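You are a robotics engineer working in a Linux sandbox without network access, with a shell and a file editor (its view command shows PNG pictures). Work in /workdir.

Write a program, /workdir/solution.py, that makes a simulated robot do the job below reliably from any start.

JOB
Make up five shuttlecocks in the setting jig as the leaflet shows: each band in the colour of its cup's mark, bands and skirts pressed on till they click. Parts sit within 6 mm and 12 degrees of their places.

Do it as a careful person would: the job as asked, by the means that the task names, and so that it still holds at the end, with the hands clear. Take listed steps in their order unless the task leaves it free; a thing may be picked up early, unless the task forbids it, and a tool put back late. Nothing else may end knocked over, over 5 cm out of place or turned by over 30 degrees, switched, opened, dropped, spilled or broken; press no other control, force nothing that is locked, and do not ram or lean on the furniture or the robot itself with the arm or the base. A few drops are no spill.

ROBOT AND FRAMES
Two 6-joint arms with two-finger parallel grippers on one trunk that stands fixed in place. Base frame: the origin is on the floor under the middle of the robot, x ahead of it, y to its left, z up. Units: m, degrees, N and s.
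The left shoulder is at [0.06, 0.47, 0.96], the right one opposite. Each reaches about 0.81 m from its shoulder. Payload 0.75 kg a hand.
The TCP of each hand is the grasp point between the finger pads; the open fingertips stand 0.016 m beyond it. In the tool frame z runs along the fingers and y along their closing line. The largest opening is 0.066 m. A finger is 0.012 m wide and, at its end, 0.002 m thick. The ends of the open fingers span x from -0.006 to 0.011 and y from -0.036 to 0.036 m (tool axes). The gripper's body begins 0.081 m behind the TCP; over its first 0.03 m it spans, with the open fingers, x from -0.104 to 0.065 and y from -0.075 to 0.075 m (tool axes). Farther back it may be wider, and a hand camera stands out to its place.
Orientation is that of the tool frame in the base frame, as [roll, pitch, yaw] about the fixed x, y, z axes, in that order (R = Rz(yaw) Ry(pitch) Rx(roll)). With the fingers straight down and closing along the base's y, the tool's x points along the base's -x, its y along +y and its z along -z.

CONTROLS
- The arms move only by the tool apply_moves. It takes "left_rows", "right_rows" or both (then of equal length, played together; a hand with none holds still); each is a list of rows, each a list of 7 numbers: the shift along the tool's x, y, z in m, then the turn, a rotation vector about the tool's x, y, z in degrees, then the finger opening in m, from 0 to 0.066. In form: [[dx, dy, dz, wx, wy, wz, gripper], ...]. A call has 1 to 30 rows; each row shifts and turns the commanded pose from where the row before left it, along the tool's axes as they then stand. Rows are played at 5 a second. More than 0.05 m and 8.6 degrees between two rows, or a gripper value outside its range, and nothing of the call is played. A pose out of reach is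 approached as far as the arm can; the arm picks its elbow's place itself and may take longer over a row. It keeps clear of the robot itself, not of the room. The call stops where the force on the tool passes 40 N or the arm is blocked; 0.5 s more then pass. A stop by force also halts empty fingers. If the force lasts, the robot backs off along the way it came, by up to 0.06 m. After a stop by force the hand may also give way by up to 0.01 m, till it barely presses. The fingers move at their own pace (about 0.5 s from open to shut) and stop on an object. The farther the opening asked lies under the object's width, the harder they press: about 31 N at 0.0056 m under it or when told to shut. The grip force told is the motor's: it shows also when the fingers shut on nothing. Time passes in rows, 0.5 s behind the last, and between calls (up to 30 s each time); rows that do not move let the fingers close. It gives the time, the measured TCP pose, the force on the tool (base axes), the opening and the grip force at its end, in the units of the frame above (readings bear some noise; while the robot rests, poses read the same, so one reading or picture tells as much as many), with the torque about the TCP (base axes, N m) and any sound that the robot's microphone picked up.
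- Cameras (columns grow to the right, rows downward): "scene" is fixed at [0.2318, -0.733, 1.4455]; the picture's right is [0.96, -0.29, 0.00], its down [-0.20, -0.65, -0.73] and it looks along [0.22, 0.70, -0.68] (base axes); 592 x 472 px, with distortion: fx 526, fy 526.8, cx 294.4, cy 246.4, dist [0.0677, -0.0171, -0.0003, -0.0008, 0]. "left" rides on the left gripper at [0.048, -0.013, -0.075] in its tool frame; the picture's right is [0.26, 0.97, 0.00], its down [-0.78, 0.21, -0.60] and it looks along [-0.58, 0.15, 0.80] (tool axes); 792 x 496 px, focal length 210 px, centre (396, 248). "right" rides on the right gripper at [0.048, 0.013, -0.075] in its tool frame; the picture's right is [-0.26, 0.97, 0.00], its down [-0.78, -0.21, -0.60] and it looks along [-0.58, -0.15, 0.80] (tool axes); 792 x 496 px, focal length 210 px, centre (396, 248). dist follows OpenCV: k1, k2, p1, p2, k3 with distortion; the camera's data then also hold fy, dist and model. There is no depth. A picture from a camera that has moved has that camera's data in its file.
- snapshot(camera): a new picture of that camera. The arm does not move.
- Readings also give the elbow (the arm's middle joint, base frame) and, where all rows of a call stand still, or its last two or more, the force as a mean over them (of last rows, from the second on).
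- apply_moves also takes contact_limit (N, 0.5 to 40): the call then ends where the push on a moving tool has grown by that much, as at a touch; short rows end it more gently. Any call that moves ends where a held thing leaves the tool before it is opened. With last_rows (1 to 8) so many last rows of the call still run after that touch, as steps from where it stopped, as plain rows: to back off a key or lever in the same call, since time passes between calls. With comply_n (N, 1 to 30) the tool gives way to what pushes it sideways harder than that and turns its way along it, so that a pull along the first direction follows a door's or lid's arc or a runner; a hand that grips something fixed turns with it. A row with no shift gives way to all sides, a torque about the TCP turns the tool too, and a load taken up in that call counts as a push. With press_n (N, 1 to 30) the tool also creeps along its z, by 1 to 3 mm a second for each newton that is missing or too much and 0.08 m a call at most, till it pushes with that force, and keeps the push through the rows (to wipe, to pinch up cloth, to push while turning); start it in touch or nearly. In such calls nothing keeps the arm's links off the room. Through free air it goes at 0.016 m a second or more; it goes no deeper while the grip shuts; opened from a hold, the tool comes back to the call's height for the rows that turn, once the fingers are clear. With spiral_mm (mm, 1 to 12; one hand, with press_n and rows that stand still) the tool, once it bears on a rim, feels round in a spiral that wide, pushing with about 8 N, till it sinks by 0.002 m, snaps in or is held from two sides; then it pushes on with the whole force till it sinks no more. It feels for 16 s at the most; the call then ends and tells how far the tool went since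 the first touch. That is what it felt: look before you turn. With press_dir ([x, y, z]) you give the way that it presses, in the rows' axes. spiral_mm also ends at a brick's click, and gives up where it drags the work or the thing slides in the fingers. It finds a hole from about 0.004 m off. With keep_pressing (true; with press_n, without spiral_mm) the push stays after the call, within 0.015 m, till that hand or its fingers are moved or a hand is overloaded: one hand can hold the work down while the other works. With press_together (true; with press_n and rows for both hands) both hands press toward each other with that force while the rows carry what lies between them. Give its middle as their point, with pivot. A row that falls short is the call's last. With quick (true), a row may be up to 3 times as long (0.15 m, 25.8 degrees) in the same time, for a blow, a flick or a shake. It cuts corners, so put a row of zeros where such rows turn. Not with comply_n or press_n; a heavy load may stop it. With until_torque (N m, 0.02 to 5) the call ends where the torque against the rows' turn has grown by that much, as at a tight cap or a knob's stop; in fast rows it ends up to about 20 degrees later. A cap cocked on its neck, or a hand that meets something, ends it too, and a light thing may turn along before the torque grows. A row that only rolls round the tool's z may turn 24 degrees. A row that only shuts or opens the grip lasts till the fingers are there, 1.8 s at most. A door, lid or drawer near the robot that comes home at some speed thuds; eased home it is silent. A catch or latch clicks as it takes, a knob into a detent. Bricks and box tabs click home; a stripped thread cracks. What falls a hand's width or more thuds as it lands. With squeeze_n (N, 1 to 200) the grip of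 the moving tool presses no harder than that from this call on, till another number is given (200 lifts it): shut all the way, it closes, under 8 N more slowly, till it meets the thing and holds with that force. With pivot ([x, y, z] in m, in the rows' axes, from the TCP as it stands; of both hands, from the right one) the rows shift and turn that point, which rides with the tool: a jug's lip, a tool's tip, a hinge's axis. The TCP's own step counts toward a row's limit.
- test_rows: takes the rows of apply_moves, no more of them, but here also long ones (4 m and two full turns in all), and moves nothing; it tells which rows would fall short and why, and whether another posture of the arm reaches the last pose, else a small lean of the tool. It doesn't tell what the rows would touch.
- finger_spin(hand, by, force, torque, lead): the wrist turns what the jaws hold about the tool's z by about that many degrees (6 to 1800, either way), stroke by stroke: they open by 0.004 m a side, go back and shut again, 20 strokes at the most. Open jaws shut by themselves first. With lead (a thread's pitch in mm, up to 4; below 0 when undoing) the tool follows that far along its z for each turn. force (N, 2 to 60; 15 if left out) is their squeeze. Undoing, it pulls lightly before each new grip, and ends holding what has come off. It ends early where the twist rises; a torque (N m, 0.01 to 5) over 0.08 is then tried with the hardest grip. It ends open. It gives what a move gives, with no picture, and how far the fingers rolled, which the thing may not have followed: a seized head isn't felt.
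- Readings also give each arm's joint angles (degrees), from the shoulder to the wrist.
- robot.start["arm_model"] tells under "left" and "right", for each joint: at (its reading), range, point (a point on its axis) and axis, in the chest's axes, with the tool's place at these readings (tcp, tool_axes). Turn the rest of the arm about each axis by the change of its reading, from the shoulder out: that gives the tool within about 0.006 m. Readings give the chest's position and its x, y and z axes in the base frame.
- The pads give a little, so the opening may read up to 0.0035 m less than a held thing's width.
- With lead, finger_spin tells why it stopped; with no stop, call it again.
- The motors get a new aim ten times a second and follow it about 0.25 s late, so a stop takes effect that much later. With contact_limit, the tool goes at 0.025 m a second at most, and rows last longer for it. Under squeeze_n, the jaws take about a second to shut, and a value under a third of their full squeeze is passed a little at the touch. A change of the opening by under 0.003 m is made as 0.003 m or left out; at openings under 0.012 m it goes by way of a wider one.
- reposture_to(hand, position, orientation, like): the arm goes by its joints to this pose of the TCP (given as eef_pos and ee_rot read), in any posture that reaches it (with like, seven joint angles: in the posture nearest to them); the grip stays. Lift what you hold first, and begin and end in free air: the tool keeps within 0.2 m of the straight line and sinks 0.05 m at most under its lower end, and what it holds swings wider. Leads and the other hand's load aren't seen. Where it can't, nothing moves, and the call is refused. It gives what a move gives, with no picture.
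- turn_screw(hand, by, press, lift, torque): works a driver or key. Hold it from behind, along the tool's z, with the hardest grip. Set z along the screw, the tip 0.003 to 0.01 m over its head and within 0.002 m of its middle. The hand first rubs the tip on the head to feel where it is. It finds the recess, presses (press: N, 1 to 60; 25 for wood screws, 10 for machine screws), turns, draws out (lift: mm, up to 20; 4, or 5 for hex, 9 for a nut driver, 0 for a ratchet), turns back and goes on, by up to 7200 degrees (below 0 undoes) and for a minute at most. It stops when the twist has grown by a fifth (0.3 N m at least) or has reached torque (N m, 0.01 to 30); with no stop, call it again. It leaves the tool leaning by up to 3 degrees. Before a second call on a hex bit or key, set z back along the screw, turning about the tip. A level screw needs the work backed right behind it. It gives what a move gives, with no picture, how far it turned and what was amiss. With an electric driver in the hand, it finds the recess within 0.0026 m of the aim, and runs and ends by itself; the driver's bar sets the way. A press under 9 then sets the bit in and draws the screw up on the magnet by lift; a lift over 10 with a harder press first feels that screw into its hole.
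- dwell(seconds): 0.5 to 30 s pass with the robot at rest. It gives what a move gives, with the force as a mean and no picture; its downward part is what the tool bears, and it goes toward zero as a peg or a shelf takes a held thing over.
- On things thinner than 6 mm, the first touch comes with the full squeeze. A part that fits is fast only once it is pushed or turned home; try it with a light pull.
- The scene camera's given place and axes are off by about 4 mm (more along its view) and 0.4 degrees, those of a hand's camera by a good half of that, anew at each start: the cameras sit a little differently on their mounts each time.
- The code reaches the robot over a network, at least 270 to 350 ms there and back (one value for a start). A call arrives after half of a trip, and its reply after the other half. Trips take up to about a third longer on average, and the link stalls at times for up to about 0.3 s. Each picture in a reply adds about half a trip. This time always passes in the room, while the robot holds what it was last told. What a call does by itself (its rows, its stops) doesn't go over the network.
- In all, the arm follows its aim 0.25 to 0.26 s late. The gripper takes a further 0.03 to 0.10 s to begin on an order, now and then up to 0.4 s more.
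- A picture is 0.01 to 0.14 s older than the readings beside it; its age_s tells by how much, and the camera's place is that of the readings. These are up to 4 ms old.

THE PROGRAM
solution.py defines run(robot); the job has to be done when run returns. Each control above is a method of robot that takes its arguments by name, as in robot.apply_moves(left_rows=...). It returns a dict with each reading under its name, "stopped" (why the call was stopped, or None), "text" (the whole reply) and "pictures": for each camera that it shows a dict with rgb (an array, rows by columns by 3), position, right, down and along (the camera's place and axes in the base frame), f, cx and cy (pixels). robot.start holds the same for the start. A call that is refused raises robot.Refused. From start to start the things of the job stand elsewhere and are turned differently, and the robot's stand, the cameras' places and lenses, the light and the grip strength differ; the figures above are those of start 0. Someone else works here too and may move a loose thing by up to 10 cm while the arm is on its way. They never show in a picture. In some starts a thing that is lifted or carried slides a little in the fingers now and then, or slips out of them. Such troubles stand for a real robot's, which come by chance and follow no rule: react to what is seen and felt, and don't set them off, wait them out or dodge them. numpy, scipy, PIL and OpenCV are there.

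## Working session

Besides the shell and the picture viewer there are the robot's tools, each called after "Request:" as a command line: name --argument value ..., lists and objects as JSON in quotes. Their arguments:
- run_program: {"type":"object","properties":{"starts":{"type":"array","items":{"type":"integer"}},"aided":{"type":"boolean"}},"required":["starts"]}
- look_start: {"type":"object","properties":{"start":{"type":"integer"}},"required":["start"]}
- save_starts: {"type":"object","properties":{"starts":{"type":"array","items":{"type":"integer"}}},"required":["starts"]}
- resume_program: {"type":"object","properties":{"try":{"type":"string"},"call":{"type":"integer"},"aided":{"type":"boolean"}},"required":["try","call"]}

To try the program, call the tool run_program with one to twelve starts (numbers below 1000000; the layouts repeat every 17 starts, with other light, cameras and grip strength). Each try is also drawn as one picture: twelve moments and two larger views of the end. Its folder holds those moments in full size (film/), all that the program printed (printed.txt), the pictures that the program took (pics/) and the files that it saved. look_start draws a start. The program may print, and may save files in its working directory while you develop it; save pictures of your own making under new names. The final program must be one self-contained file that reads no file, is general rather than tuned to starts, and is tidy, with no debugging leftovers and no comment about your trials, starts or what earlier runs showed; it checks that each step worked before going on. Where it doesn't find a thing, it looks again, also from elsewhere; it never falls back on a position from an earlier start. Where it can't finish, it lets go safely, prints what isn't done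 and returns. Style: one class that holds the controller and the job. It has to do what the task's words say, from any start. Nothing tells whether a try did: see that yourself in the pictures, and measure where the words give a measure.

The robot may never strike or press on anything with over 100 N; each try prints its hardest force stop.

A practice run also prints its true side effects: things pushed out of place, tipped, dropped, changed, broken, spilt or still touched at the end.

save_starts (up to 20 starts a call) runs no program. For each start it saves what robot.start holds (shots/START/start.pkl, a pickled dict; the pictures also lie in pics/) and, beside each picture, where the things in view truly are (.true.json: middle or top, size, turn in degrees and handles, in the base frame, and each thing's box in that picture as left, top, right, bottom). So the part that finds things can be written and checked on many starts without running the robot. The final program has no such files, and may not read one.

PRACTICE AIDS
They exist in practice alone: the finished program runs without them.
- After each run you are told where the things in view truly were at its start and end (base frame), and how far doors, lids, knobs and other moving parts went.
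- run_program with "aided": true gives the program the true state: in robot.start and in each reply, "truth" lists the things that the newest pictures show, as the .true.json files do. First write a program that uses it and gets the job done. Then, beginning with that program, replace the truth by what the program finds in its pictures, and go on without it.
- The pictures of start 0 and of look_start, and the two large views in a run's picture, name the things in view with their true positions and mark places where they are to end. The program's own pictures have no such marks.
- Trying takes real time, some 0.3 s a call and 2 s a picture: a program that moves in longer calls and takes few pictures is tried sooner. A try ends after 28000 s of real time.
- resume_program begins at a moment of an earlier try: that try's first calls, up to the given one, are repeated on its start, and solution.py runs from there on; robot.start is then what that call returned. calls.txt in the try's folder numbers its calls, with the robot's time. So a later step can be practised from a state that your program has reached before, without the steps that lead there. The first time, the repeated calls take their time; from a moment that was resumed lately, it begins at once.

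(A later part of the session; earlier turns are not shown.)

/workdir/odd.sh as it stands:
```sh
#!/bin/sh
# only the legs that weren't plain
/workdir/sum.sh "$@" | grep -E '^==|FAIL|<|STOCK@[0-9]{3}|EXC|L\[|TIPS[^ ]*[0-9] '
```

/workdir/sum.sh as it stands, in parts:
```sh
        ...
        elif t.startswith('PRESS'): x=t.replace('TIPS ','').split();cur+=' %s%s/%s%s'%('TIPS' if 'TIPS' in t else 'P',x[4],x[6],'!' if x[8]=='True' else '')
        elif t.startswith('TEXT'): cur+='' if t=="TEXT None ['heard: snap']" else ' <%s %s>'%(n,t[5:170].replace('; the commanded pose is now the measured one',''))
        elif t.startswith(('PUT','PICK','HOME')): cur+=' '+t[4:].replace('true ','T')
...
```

Request:
run_program --starts '[68,75,81,71,84,79,74,69,70,72]' --aided true

```text
start 68: the program did not end by itself; ended at 78 s after 36 calls; force stops 0; side effects: none; picture: runs/022_start68/film.png
truly, at the start (base frame, m): blank cork middle [0.385, 0.216, 0.757], turned -90.0 degrees; setting cone middle [0.596, -0.177, 0.775], turned 155.0 degrees; blank cork middle [0.385, 0.168, 0.757], turned -90.0 degrees; setting cone middle [0.568, -0.29, 0.775], turned -10.0 degrees; blank cork middle [0.385, 0.12, 0.757], turned -90.0 degrees; setting cone middle [0.45, -0.42, 0.775], turned -102.0 degrees; blank cork middle [0.385, 0.072, 0.757], turned -90.0 degrees; setting cone middle [0.446, -0.029, 0.775], turned -48.0 degrees; blank cork middle [0.385, 0.024, 0.757], turned -90.0 degrees; setting cone middle [0.497, -0.321, 0.775], turned -50.0 degrees; green speed band middle [0.385, -0.17, 0.759], turned 90.0 degrees; glued skirt middle [0.478, 0.265, 0.76], turned 47.0 degrees; blue speed band middle [0.385, -0.074, 0.759], turned 90.0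 degrees; glued skirt middle [0.54, 0.308, 0.781], turned 90.0 degrees; red speed band middle [0.385, -0.266, 0.759], turned 90.0 degrees; glued skirt middle [0.405, 0.392, 0.781], turned 90.0 degrees
truly, at the end (base frame, m): blank cork middle [0.385, 0.216, 0.757], turned -90.0 degrees; setting cone middle [0.596, -0.177, 0.775], turned 155.0 degrees; blank cork middle [0.385, 0.168, 0.757], turned -90.0 degrees; setting cone middle [0.568, -0.29, 0.775], turned -10.0 degrees; blank cork middle [0.385, 0.12, 0.757], turned -90.0 degrees; setting cone middle [0.45, -0.42, 0.775], turned -102.0 degrees; blank cork middle [0.385, 0.072, 0.757], turned -90.0 degrees; setting cone middle [0.446, -0.029, 0.775], turned -48.0 degrees; blank cork middle [0.385, 0.024, 0.757], turned -90.0 degrees; setting cone middle [0.497, -0.321, 0.775], turned -50.0 degrees; green speed band middle [0.385, -0.17, 0.759], turned 90.0 degrees; glued skirt middle [0.478, 0.265, 0.76], turned 47.0 degrees; blue speed band middle [0.385, -0.074, 0.759], turned 90.0 degrees; glued skirt middle [0.54, 0.308, 0.781], turned 90.0 degrees; red speed band middle [0.385, -0.266, 0.759], turned 90.0 degrees; glued skirt middle [0.405, 0.392, 0.781], turned 90.0 degrees

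start 75: the program ran to its end; ended at 2472 s after 867 calls; force stops 2, the hardest at 53 N; side effects: none; picture: runs/022_start75/film.png
truly, at the start (base frame, m): blank cork middle [0.435, 0.266, 0.757], turned -90.0 degrees; setting cone middle [0.376, 0.033, 0.775], turned -13.0 degrees; blank cork middle [0.435, 0.218, 0.757], turned -90.0 degrees; setting cone middle [0.598, -0.274, 0.775], turned -154.0 degrees; blank cork middle [0.435, 0.17, 0.757], turned -90.0 degrees; setting cone middle [0.695, -0.171, 0.775], turned -97.0 degrees; blank cork middle [0.435, 0.122, 0.757], turned -90.0 degrees; setting cone middle [0.606, -0.173, 0.775], turned -11.0 degrees; blank cork middle [0.435, 0.074, 0.759], turned -177.0 degrees; setting cone middle [0.51, -0.152, 0.775], turned 100.0 degrees; green speed band middle [0.435, -0.12, 0.759], turned 90.0 degrees; glued skirt middle [0.5, 0.358, 0.781], turned 90.0 degrees; blue speed band middle [0.435, -0.024, 0.759], turned 90.0 degrees; glued skirt middle [0.59, 0.358, 0.781], turned 90.0 degrees; red speed band middle [0.435, -0.216, 0.759], turned 90.0 degrees; glued skirt middle [0.455, 0.442, 0.781], turned 90.0 degrees
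truly, at the end (base frame, m): blank cork middle [0.565, 0.238, 0.762], turned -93.0 degrees; setting cone middle [0.566, 0.247, 0.818], turned 15.0 degrees; blank cork middle [0.565, -0.014, 0.76], turned 167.0 degrees; setting cone middle [0.598, -0.274, 0.775], turned -154.0 degrees; blank cork middle [0.565, 0.07, 0.76], turned -105.0 degrees; setting cone middle [0.695, -0.171, 0.775], turned -97.0 degrees; blank cork middle [0.565, 0.154, 0.76], turned -131.0 degrees; setting cone middle [0.606, -0.173, 0.775], turned -11.0 degrees; blank cork middle [0.565, -0.098, 0.76], turned -143.0 degrees; setting cone middle [0.51, -0.152, 0.775], turned 100.0 degrees; green speed band middle [0.435, -0.12, 0.759], turned 90.0 degrees; glued skirt middle [0.5, 0.358, 0.781], turned 90.0 degrees; blue speed band middle [0.565, 0.154, 0.768], turned 167.0 degrees; glued skirt middle [0.59, 0.358, 0.781], turned 90.0 degrees; red speed band middle [0.491, 0.001, 0.743], turned 102.0 degrees; glued skirt middle [0.566, 0.244, 0.801], turned 68.0 degrees
Not done: the cone of cup 1, the band of cup 3, the band of cup 4, the band of cup 5, the skirt of cup 5, the skirt of cup 4, the skirt of cup 3, the skirt of cup 2, the cone of cup 2, the cone of cup 3, the cone of cup 4, the cone of cup 5.
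Traceback (most recent call last):
  File "solution.py", line 1543, in main
    try: s.go()
         ~~~~^^
  File "solution.py", line 1567, in go
    try: s.work()
         ~~~~~~^^
  File "solution.py", line 1433, in work
    self.complete(kind, cup)
    ~~~~~~~~~~~~~^^^^^^^^^^^
  File "solution.py", line 1565, in complete
    s.fresh = True; super().complete(kind, cup)
                    ~~~~~~~~~~~~~~~~^^^^^^^^^^^
  File "solution.py", line 1422, in complete
    raise RuntimeError(f'no {kind} could be fitted in cup {cup + 1}')
RuntimeError: no band could be fitted in cup 3
calls 867 clock 2471.5 cpu 167 real 2262

start 81: the program ran to its end; ended at 3849 s after 1290 calls; force stops 1, the hardest at 40 N; side effects: none; picture: runs/022_start81/film.png
truly, at the start (base frame, m): blank cork middle [0.434, 0.279, 0.763], turned 32.0 degrees; setting cone middle [0.675, -0.302, 0.775], turned 64.0 degrees; blank cork middle [0.435, 0.218, 0.757], turned -90.0 degrees; setting cone middle [0.68, -0.107, 0.775], turned -76.0 degrees; blank cork middle [0.435, 0.17, 0.757], turned -90.0 degrees; setting cone middle [0.563, -0.18, 0.775], turned -37.0 degrees; blank cork middle [0.435, 0.122, 0.757], turned -90.0 degrees; setting cone middle [0.505, -0.069, 0.775], turned -140.0 degrees; blank cork middle [0.435, 0.074, 0.757], turned -90.0 degrees; setting cone middle [0.553, -0.309, 0.775], turned -8.0 degrees; green speed band middle [0.435, -0.12, 0.759], turned 90.0 degrees; glued skirt middle [0.5, 0.358, 0.781], turned 90.0 degrees; blue speed band middle [0.435, -0.024, 0.759], turned 90.0 degrees; glued skirt middle [0.59, 0.358, 0.781], turned 90.0 degrees; red speed band middle [0.435, -0.216, 0.759], turned 90.0 degrees; glued skirt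 middle [0.455, 0.442, 0.781], turned 90.0 degrees
truly, at the end (base frame, m): 
Not done: the band of cup 4, the band of cup 5, the skirt of cup 5, the skirt of cup 4, the skirt of cup 3, the skirt of cup 2, the cone of cup 2, the cone of cup 3, the cone of cup 4, the cone of cup 5.
Traceback (most recent call last):
  File "solution.py", line 1543, in main
    try: s.go()
         ~~~~^^
  File "solution.py", line 1567, in go
    try: s.work()
         ~~~~~~^^
  File "solution.py", line 1433, in work
    self.complete(kind, cup)
    ~~~~~~~~~~~~~^^^^^^^^^^^
  File "solution.py", line 1565, in complete
    s.fresh = True; super().complete(kind, cup)
                    ~~~~~~~~~~~~~~~~^^^^^^^^^^^
  File "solution.py", line 1422, in complete
    raise RuntimeError(f'no {kind} could be fitted in cup {cup + 1}')
RuntimeError: no band could be fitted in cup 4
calls 1290 clock 3848.4 cpu 452 real 3502

start 71: the program ran to its end; ended at 2123 s after 755 calls; force stops 0; side effects: none; picture: runs/022_start71/film.png
truly, at the start (base frame, m): blank cork middle [0.435, 0.266, 0.757], turned -90.0 degrees; setting cone middle [0.669, 0.176, 0.775], turned 62.0 degrees; blank cork middle [0.435, 0.218, 0.757], turned -90.0 degrees; setting cone middle [0.377, -0.277, 0.775], turned 101.0 degrees; blank cork middle [0.435, 0.17, 0.757], turned -90.0 degrees; setting cone middle [0.663, -0.051, 0.775], turned 115.0 degrees; blank cork middle [0.435, 0.122, 0.757], turned -90.0 degrees; setting cone middle [0.692, -0.276, 0.775], turned 158.0 degrees; blank cork middle [0.435, 0.074, 0.757], turned -90.0 degrees; setting cone middle [0.45, -0.324, 0.775], turned -146.0 degrees; green speed band middle [0.435, -0.12, 0.759], turned 90.0 degrees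; glued skirt middle [0.5, 0.358, 0.781], turned 90.0 degrees; blue speed band middle [0.435, -0.024, 0.759], turned 90.0 degrees; glued skirt middle [0.59, 0.358, 0.781], turned 90.0 degrees; red speed band middle [0.435, -0.216, 0.759], turned 90.0 degrees; glued skirt middle [0.455, 0.442, 0.781], turned 90.0 degrees
truly, at the end (base frame, m): blank cork middle [0.55, -0.296, 0.752], turned -40.0 degrees; setting cone middle [0.566, 0.237, 0.816], turned 62.0 degrees; setting cone middle [0.377, -0.277, 0.775], turned 101.0 degrees; blank cork middle [0.474, -0.005, 0.752], turned -60.0 degrees; setting cone middle [0.656, -0.33, 0.775], turned 44.0 degrees; blank cork middle [0.565, 0.154, 0.76], turned -99.0 degrees; setting cone middle [0.692, -0.276, 0.775], turned 158.0 degrees; blank cork middle [0.565, 0.07, 0.76], turned -76.0 degrees; setting cone middle [0.45, -0.324, 0.775], turned -146.0 degrees; green speed band middle [0.435, -0.12, 0.759], turned 90.0 degrees; glued skirt middle [0.5, 0.358, 0.781], turned 90.0 degrees; blue speed band middle [0.435, -0.024, 0.759], turned 90.0 degrees; glued skirt middle [0.59, 0.358, 0.781], turned 90.0 degrees; red speed band middle [0.435, -0.216, 0.759], turned 90.0 degrees; glued skirt middle [0.566, 0.238, 0.799], turned 71.0 degrees; blue speed band middle [0.435, -0.168, 0.759], turned 90.0 degrees
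Not done: the cork of cup 4, the cork of cup 5, the band of cup 2, the band of cup 3, the band of cup 4, the band of cup 5, the skirt of cup 5, the skirt of cup 4, the skirt of cup 3, the skirt of cup 2, the cone of cup 2, the cone of cup 3, the cone of cup 4, the cone of cup 5.
Traceback (most recent call last):
  File "solution.py", line 1543, in main
    try: s.go()
         ~~~~^^
  File "solution.py", line 1567, in go
    try: s.work()
         ~~~~~~^^
  File "solution.py", line 1433, in work
    self.complete(kind, cup)
    ~~~~~~~~~~~~~^^^^^^^^^^^
  File "solution.py", line 1565, in complete
    s.fresh = True; super().complete(kind, cup)
                    ~~~~~~~~~~~~~~~~^^^^^^^^^^^
  File "solution.py", line 1422, in complete
    raise RuntimeError(f'no {kind} could be fitted in cup {cup + 1}')
RuntimeError: no cork could be fitted in cup 4
calls 755 clock 2122.8 cpu 133 real 2010

start 84: the program ran to its end; ended at 1139 s after 434 calls; force stops 1, the hardest at 40 N; side effects: none; picture: runs/022_start84/film.png
truly, at the start (base frame, m): blank cork middle [0.437, 0.279, 0.763], turned -173.0 degrees; setting cone middle [0.583, -0.367, 0.775], turned -59.0 degrees; blank cork middle [0.435, 0.218, 0.757], turned -90.0 degrees; setting cone middle [0.489, -0.016, 0.775], turned 92.0 degrees; blank cork middle [0.435, 0.17, 0.757], turned -90.0 degrees; setting cone middle [0.665, -0.076, 0.775], turned -167.0 degrees; blank cork middle [0.435, 0.122, 0.757], turned -90.0 degrees; setting cone middle [0.688, -0.367, 0.775], turned -131.0 degrees; blank cork middle [0.435, 0.074, 0.757], turned -90.0 degrees; setting cone middle [0.587, -0.23, 0.775], turned -128.0 degrees; green speed band middle [0.435, -0.12, 0.759], turned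 90.0 degrees; glued skirt middle [0.5, 0.358, 0.781], turned 90.0 degrees; blue speed band middle [0.435, -0.024, 0.759], turned 90.0 degrees; glued skirt middle [0.59, 0.358, 0.781], turned 90.0 degrees; red speed band middle [0.435, -0.216, 0.759], turned 90.0 degrees; glued skirt middle [0.455, 0.442, 0.781], turned 90.0 degrees
truly, at the end (base frame, m): blank cork middle [0.47, 0.275, 0.753], turned -87.0 degrees; setting cone middle [0.583, -0.367, 0.775], turned -59.0 degrees; blank cork middle [0.565, 0.238, 0.759], turned -80.0 degrees; setting cone middle [0.489, -0.016, 0.775], turned 92.0 degrees; blank cork middle [0.435, 0.17, 0.757], turned -90.0 degrees; setting cone middle [0.665, -0.076, 0.775], turned -167.0 degrees; blank cork middle [0.435, 0.122, 0.757], turned -90.0 degrees; setting cone middle [0.688, -0.367, 0.775], turned -131.0 degrees; blank cork middle [0.435, 0.074, 0.757], turned -90.0 degrees; setting cone middle [0.587, -0.23, 0.775], turned -128.0 degrees; green speed band middle [0.435, -0.12, 0.759], turned 90.0 degrees; glued skirt middle [0.5, 0.358, 0.781], turned 90.0 degrees; blue speed band middle [0.435, -0.024, 0.759], turned 90.0 degrees; glued skirt middle [0.59, 0.358, 0.781], turned 90.0 degrees; red speed band middle [0.435, -0.216, 0.759], turned 90.0 degrees; glued skirt middle [0.455, 0.442, 0.781], turned 90.0 degrees
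Not done: the band of cup 1, the skirt of cup 1, the cone of cup 1, the cork of cup 2, the cork of cup 3, the cork of cup 4, the cork of cup 5, the band of cup 2, the band of cup 3, the band of cup 4, the band of cup 5, the skirt of cup 5, the skirt of cup 4, the skirt of cup 3, the skirt of cup 2, the cone of cup 2, the cone of cup 3, the cone of cup 4, the cone of cup 5.
Traceback (most recent call last):
  File "solution.py", line 1543, in main
    try: s.go()
         ~~~~^^
  File "solution.py", line 1567, in go
    try: s.work()
         ~~~~~~^^
  File "solution.py", line 1433, in work
    self.complete(kind, cup)
    ~~~~~~~~~~~~~^^^^^^^^^^^
  File "solution.py", line 1565, in complete
    s.fresh = True; super().complete(kind, cup)
                    ~~~~~~~~~~~~~~~~^^^^^^^^^^^
  File "solution.py", line 1422, in complete
    raise RuntimeError(f'no {kind} could be fitted in cup {cup + 1}')
RuntimeError: no band could be fitted in cup 1
calls 434 clock 1138.5 cpu 104 real 1253

start 79: the program ran to its end; ended at 2300 s after 840 calls; force stops 0; side effects: batch cork on the floor; used cork was pushed out of place; used cork was pushed out of place; used frame was dropped, not set down; used cork was dropped, not set down; picture: runs/022_start79/film.png
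truly, at the start (base frame, m): blank cork middle [0.385, 0.216, 0.757], turned -90.0 degrees; setting cone middle [0.699, -0.345, 0.775], turned 23.0 degrees; blank cork middle [0.385, 0.168, 0.757], turned -90.0 degrees; setting cone middle [0.452, -0.296, 0.775], turned 135.0 degrees; blank cork middle [0.385, 0.12, 0.757], turned -90.0 degrees; setting cone middle [0.554, -0.229, 0.775], turned -142.0 degrees; blank cork middle [0.385, 0.072, 0.757], turned -90.0 degrees; setting cone middle [0.709, -0.42, 0.775], turned -35.0 degrees; blank cork middle [0.385, 0.024, 0.757], turned -90.0 degrees; setting cone middle [0.568, -0.316, 0.775], turned -35.0 degrees; green speed band middle [0.385, -0.17, 0.759], turned 90.0 degrees; glued skirt middle [0.45, 0.308, 0.781], turned 90.0 degrees; blue speed band middle [0.385, -0.074, 0.759], turned 90.0 degrees; glued skirt middle [0.54, 0.308, 0.781], turned 90.0 degrees; red speed band middle [0.385, -0.266, 0.759], turned 90.0 degrees; glued skirt middle [0.405, 0.392, 0.781], turned 90.0 degrees
truly, at the end (base frame, m): blank cork middle [0.515, 0.188, 0.76], turned -90.0 degrees; setting cone middle [0.699, -0.345, 0.775], turned 23.0 degrees; setting cone middle [0.515, 0.188, 0.817], turned -176.0 degrees; blank cork middle [0.515, 0.104, 0.76], turned -99.0 degrees; setting cone middle [0.452, 0.069, 0.755], turned 149.0 degrees; blank cork middle [0.515, 0.02, 0.76], turned -88.0 degrees; setting cone middle [0.709, -0.42, 0.775], turned -35.0 degrees; blank cork middle [0.515, -0.064, 0.76], turned -100.0 degrees; setting cone middle [0.568, -0.316, 0.775], turned -35.0 degrees; green speed band middle [0.385, -0.17, 0.759], turned 90.0 degrees; glued skirt middle [0.45, 0.308, 0.781], turned 90.0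 degrees; blue speed band middle [0.385, -0.074, 0.759], turned 90.0 degrees; glued skirt middle [0.54, 0.308, 0.781], turned 90.0 degrees; red speed band middle [0.385, -0.266, 0.759], turned 90.0 degrees; glued skirt middle [0.515, 0.188, 0.799], turned 61.0 degrees; blue speed band middle [0.385, -0.218, 0.759], turned 90.0 degrees
Not done: the cork of cup 5, the band of cup 2, the band of cup 3, the band of cup 4, the band of cup 5, the skirt of cup 5, the skirt of cup 4, the skirt of cup 3, the skirt of cup 2, the cone of cup 2, the cone of cup 3, the cone of cup 4, the cone of cup 5.
Traceback (most recent call last):
  File "solution.py", line 1543, in main
    try: s.go()
         ~~~~^^
  File "solution.py", line 1567, in go
    try: s.work()
         ~~~~~~^^
  File "solution.py", line 1433, in work
    self.complete(kind, cup)
    ~~~~~~~~~~~~~^^^^^^^^^^^
  File "solution.py", line 1565, in complete
    s.fresh = True; super().complete(kind, cup)
                    ~~~~~~~~~~~~~~~~^^^^^^^^^^^
  File "solution.py", line 1422, in complete
    raise RuntimeError(f'no {kind} could be fitted in cup {cup + 1}')
RuntimeError: no cork could be fitted in cup 5
calls 840 clock 2299.6 cpu 141 real 2364

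start 74: the program ran to its end; ended at 3410 s after 1330 calls; force stops 0; side effects: none; picture: runs/022_start74/film.png
truly, at the start (base frame, m): blank cork middle [0.335, 0.116, 0.757], turned -90.0 degrees; setting cone middle [0.281, -0.227, 0.775], turned -133.0 degrees; blank cork middle [0.335, 0.068, 0.757], turned -90.0 degrees; setting cone middle [0.552, -0.266, 0.775], turned -66.0 degrees; blank cork middle [0.335, 0.02, 0.757], turned -90.0 degrees; setting cone middle [0.419, -0.324, 0.775], turned -157.0 degrees; blank cork middle [0.335, -0.028, 0.757], turned -90.0 degrees; setting cone middle [0.57, -0.087, 0.775], turned 148.0 degrees; blank cork middle [0.335, -0.076, 0.757], turned -90.0 degrees; setting cone middle [0.331, -0.504, 0.775], turned 104.0 degrees; green speed band middle [0.335, -0.27, 0.759], turned 90.0 degrees; glued skirt middle [0.4, 0.208, 0.781], turned 90.0 degrees; blue speed band middle [0.335, -0.174, 0.759], turned 90.0 degrees; glued skirt middle [0.49, 0.208, 0.781], turned 90.0 degrees; red speed band middle [0.335, -0.366, 0.759], turned 90.0 degrees; glued skirt middle [0.355, 0.292, 0.781], turned 90.0 degrees
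truly, at the end (base frame, m): blank cork middle [0.466, 0.088, 0.761], turned -76.0 degrees; setting cone middle [0.465, -0.08, 0.816], turned -145.0 degrees; setting cone middle [0.465, -0.164, 0.817], turned -54.0 degrees; setting cone middle [0.465, -0.248, 0.817], turned -157.0 degrees; setting cone middle [0.465, 0.004, 0.817], turned 160.0 degrees; setting cone middle [0.331, -0.504, 0.775], turned 104.0 degrees; green speed band middle [0.335, -0.27, 0.759], turned 90.0 degrees; glued skirt middle [0.4, 0.208, 0.781], turned 90.0 degrees; blue speed band middle [0.465, 0.004, 0.768], turned 45.0 degrees; glued skirt middle [0.465, -0.08, 0.799], turned 42.0 degrees; red speed band middle [0.465, -0.08, 0.768], turned 116.0 degrees; glued skirt middle [0.465, 0.004, 0.799], turned 68.0 degrees; blue speed band middle [0.465, -0.164, 0.768], turned 104.0 degrees; glued skirt middle [0.465, -0.164, 0.799], turned 24.0 degrees; green speed band middle [0.465, -0.248, 0.768], turned 65.0 degrees; glued skirt middle [0.465, -0.248, 0.799], turned 25.0 degrees
Not done: the cork of cup 1, the band of cup 1, the skirt of cup 1, the cone of cup 1.
calls 1330 clock 3409.7 cpu 210 real 2863

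start 69: the program ran to its end; ended at 1859 s after 649 calls; force stops 0; side effects: used cork was pushed out of place; picture: runs/022_start69/film.png
truly, at the start (base frame, m): blank cork middle [0.335, 0.166, 0.757], turned -90.0 degrees; setting cone middle [0.591, -0.209, 0.775], turned -96.0 degrees; blank cork middle [0.335, 0.118, 0.757], turned -90.0 degrees; setting cone middle [0.392, -0.291, 0.775], turned -61.0 degrees; blank cork middle [0.335, 0.07, 0.757], turned -90.0 degrees; setting cone middle [0.562, -0.405, 0.775], turned 138.0 degrees; blank cork middle [0.335, 0.022, 0.757], turned -90.0 degrees; setting cone middle [0.585, -0.108, 0.775], turned 31.0 degrees; blank cork middle [0.335, -0.026, 0.757], turned -90.0 degrees; setting cone middle [0.622, -0.308, 0.775], turned -14.0 degrees; green speed band middle [0.335, -0.22, 0.759], turned 90.0 degrees; glued skirt middle [0.4, 0.258, 0.781], turned 90.0 degrees; blue speed band middle [0.335, -0.124, 0.759], turned 90.0 degrees; glued skirt middle [0.49, 0.258, 0.781], turned 90.0 degrees; red speed band middle [0.335, -0.316, 0.759], turned 90.0 degrees; glued skirt middle [0.355, 0.342, 0.781], turned 90.0 degrees
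truly, at the end (base frame, m): 
Not done: the cork of cup 1, the band of cup 1, the skirt of cup 1, the cone of cup 1, the cork of cup 5, the band of cup 2, the band of cup 3, the band of cup 4, the band of cup 5, the skirt of cup 5, the skirt of cup 4, the skirt of cup 3, the skirt of cup 2, the cone of cup 2, the cone of cup 3, the cone of cup 4, the cone of cup 5.
Traceback (most recent call last):
  File "solution.py", line 1543, in main
    try: s.go()
         ~~~~^^
  File "solution.py", line 1567, in go
    try: s.work()
         ~~~~~~^^
  File "solution.py", line 1433, in work
    self.complete(kind, cup)
    ~~~~~~~~~~~~~^^^^^^^^^^^
  File "solution.py", line 1565, in complete
    s.fresh = True; super().complete(kind, cup)
                    ~~~~~~~~~~~~~~~~^^^^^^^^^^^
  File "solution.py", line 1422, in complete
    raise RuntimeError(f'no {kind} could be fitted in cup {cup + 1}')
RuntimeError: no cork could be fitted in cup 5
calls 649 clock 1858.9 cpu 156 real 1818

start 70: the program ran to its end; ended at 2842 s after 985 calls; force stops 3, the hardest at 44 N; side effects: none; picture: runs/022_start70/film.png
truly, at the start (base frame, m): blank cork middle [0.335, 0.166, 0.757], turned -90.0 degrees; setting cone middle [0.383, -0.418, 0.775], turned 113.0 degrees; blank cork middle [0.335, 0.118, 0.757], turned -90.0 degrees; setting cone middle [0.559, -0.187, 0.775], turned -83.0 degrees; blank cork middle [0.335, 0.07, 0.757], turned -90.0 degrees; setting cone middle [0.315, -0.397, 0.775], turned -109.0 degrees; blank cork middle [0.335, 0.022, 0.757], turned -90.0 degrees; setting cone middle [0.448, -0.419, 0.775], turned 56.0 degrees; blank cork middle [0.335, -0.026, 0.757], turned -90.0 degrees; setting cone middle [0.64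, -0.32, 0.775], turned 18.0 degrees; green speed band middle [0.335, -0.22, 0.759], turned 90.0 degrees; glued skirt middle [0.4, 0.258, 0.781], turned 90.0 degrees; blue speed band middle [0.335, -0.124, 0.759], turned 90.0 degrees; glued skirt middle [0.49, 0.258, 0.781], turned 90.0 degrees; red speed band middle [0.335, -0.316, 0.759], turned 90.0 degrees; glued skirt middle [0.355, 0.342, 0.781], turned 90.0 degrees
truly, at the end (base frame, m): setting cone middle [0.383, -0.418, 0.775], turned 113.0 degrees; blank cork middle [0.465, 0.054, 0.76], turned -94.0 degrees; setting cone middle [0.465, 0.137, 0.816], turned -12.0 degrees; blank cork middle [0.465, -0.198, 0.76], turned -115.0 degrees; setting cone middle [0.315, -0.397, 0.775], turned -109.0 degrees; blank cork middle [0.465, -0.03, 0.76], turned -99.0 degrees; setting cone middle [0.448, -0.419, 0.775], turned 56.0 degrees; blank cork middle [0.465, -0.114, 0.76], turned -105.0 degrees; setting cone middle [0.64, -0.32, 0.775], turned 18.0 degrees; green speed band middle [0.465, -0.198, 0.768], turned 121.0 degrees; glued skirt middle [0.4, 0.258, 0.781], turned 90.0 degrees; blue speed band middle [0.465, 0.054, 0.768], turned -174.0 degrees; glued skirt middle [0.49, 0.258, 0.781], turned 90.0 degrees; red speed band middle [0.465, -0.03, 0.768], turned 138.0 degrees; glued skirt middle [0.469, 0.192, 0.765], turned -16.0 degrees; blue speed band middle [0.465, -0.114, 0.768], turned 90.0 degrees
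Not done: the band of cup 5, the skirt of cup 5, the skirt of cup 4, the skirt of cup 3, the skirt of cup 2, the cone of cup 2, the cone of cup 3, the cone of cup 4, the cone of cup 5.
Traceback (most recent call last):
  File "solution.py", line 1543, in main
    try: s.go()
         ~~~~^^
  File "solution.py", line 1567, in go
    try: s.work()
         ~~~~~~^^
  File "solution.py", line 1433, in work
    self.complete(kind, cup)
    ~~~~~~~~~~~~~^^^^^^^^^^^
  File "solution.py", line 1565, in complete
    s.fresh = True; super().complete(kind, cup)
                    ~~~~~~~~~~~~~~~~^^^^^^^^^^^
  File "solution.py", line 1422, in complete
    raise RuntimeError(f'no {kind} could be fitted in cup {cup + 1}')
RuntimeError: no band could be fitted in cup 5
calls 985 clock 2841.6 cpu 288 real 2801

start 72: the program did not end by itself; ended at 77 s after 36 calls; force stops 0; side effects: none; picture: runs/022_start72/film.png
truly, at the start (base frame, m): blank cork middle [0.335, 0.166, 0.757], turned -90.0 degrees; setting cone middle [0.551, -0.386, 0.775], turned 121.0 degrees; blank cork middle [0.335, 0.118, 0.757], turned -90.0 degrees; setting cone middle [0.391, -0.169, 0.775], turned -137.0 degrees; blank cork middle [0.335, 0.07, 0.757], turned -90.0 degrees; setting cone middle [0.28, -0.254, 0.775], turned 31.0 degrees; blank cork middle [0.335, 0.022, 0.757], turned -90.0 degrees; setting cone middle [0.588, -0.279, 0.775], turned 37.0 degrees; blank cork middle [0.335, -0.026, 0.757], turned -90.0 degrees; setting cone middle [0.423, -0.408, 0.775], turned -178.0 degrees; green speed band middle [0.335, -0.22, 0.759], turned 90.0 degrees; glued skirt middle [0.4, 0.258, 0.781], turned 90.0 degrees; blue speed band middle [0.335, -0.124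, 0.759], turned 90.0 degrees; glued skirt middle [0.49, 0.258, 0.781], turned 90.0 degrees; red speed band middle [0.335, -0.316, 0.759], turned 90.0 degrees; glued skirt middle [0.355, 0.342, 0.781], turned 90.0 degrees
truly, at the end (base frame, m): blank cork middle [0.335, 0.166, 0.757], turned -90.0 degrees; setting cone middle [0.551, -0.386, 0.775], turned 121.0 degrees; blank cork middle [0.335, 0.118, 0.757], turned -90.0 degrees; setting cone middle [0.391, -0.169, 0.775], turned -137.0 degrees; blank cork middle [0.335, 0.07, 0.757], turned -90.0 degrees; setting cone middle [0.28, -0.254, 0.775], turned 31.0 degrees; blank cork middle [0.335, 0.022, 0.757], turned -90.0 degrees; setting cone middle [0.588, -0.279, 0.775], turned 37.0 degrees; blank cork middle [0.335, -0.026, 0.757], turned -90.0 degrees; setting cone middle [0.423, -0.408, 0.775], turned -178.0 degrees; green speed band middle [0.335, -0.22, 0.759], turned 90.0 degrees; glued skirt middle [0.4, 0.258, 0.781], turned 90.0 degrees; blue speed band middle [0.335, -0.124, 0.759], turned 90.0 degrees; glued skirt middle [0.49, 0.258, 0.781], turned 90.0 degrees; red speed band middle [0.335, -0.316, 0.759], turned 90.0 degrees; glued skirt middle [0.355, 0.342, 0.781], turned 90.0 degrees
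```

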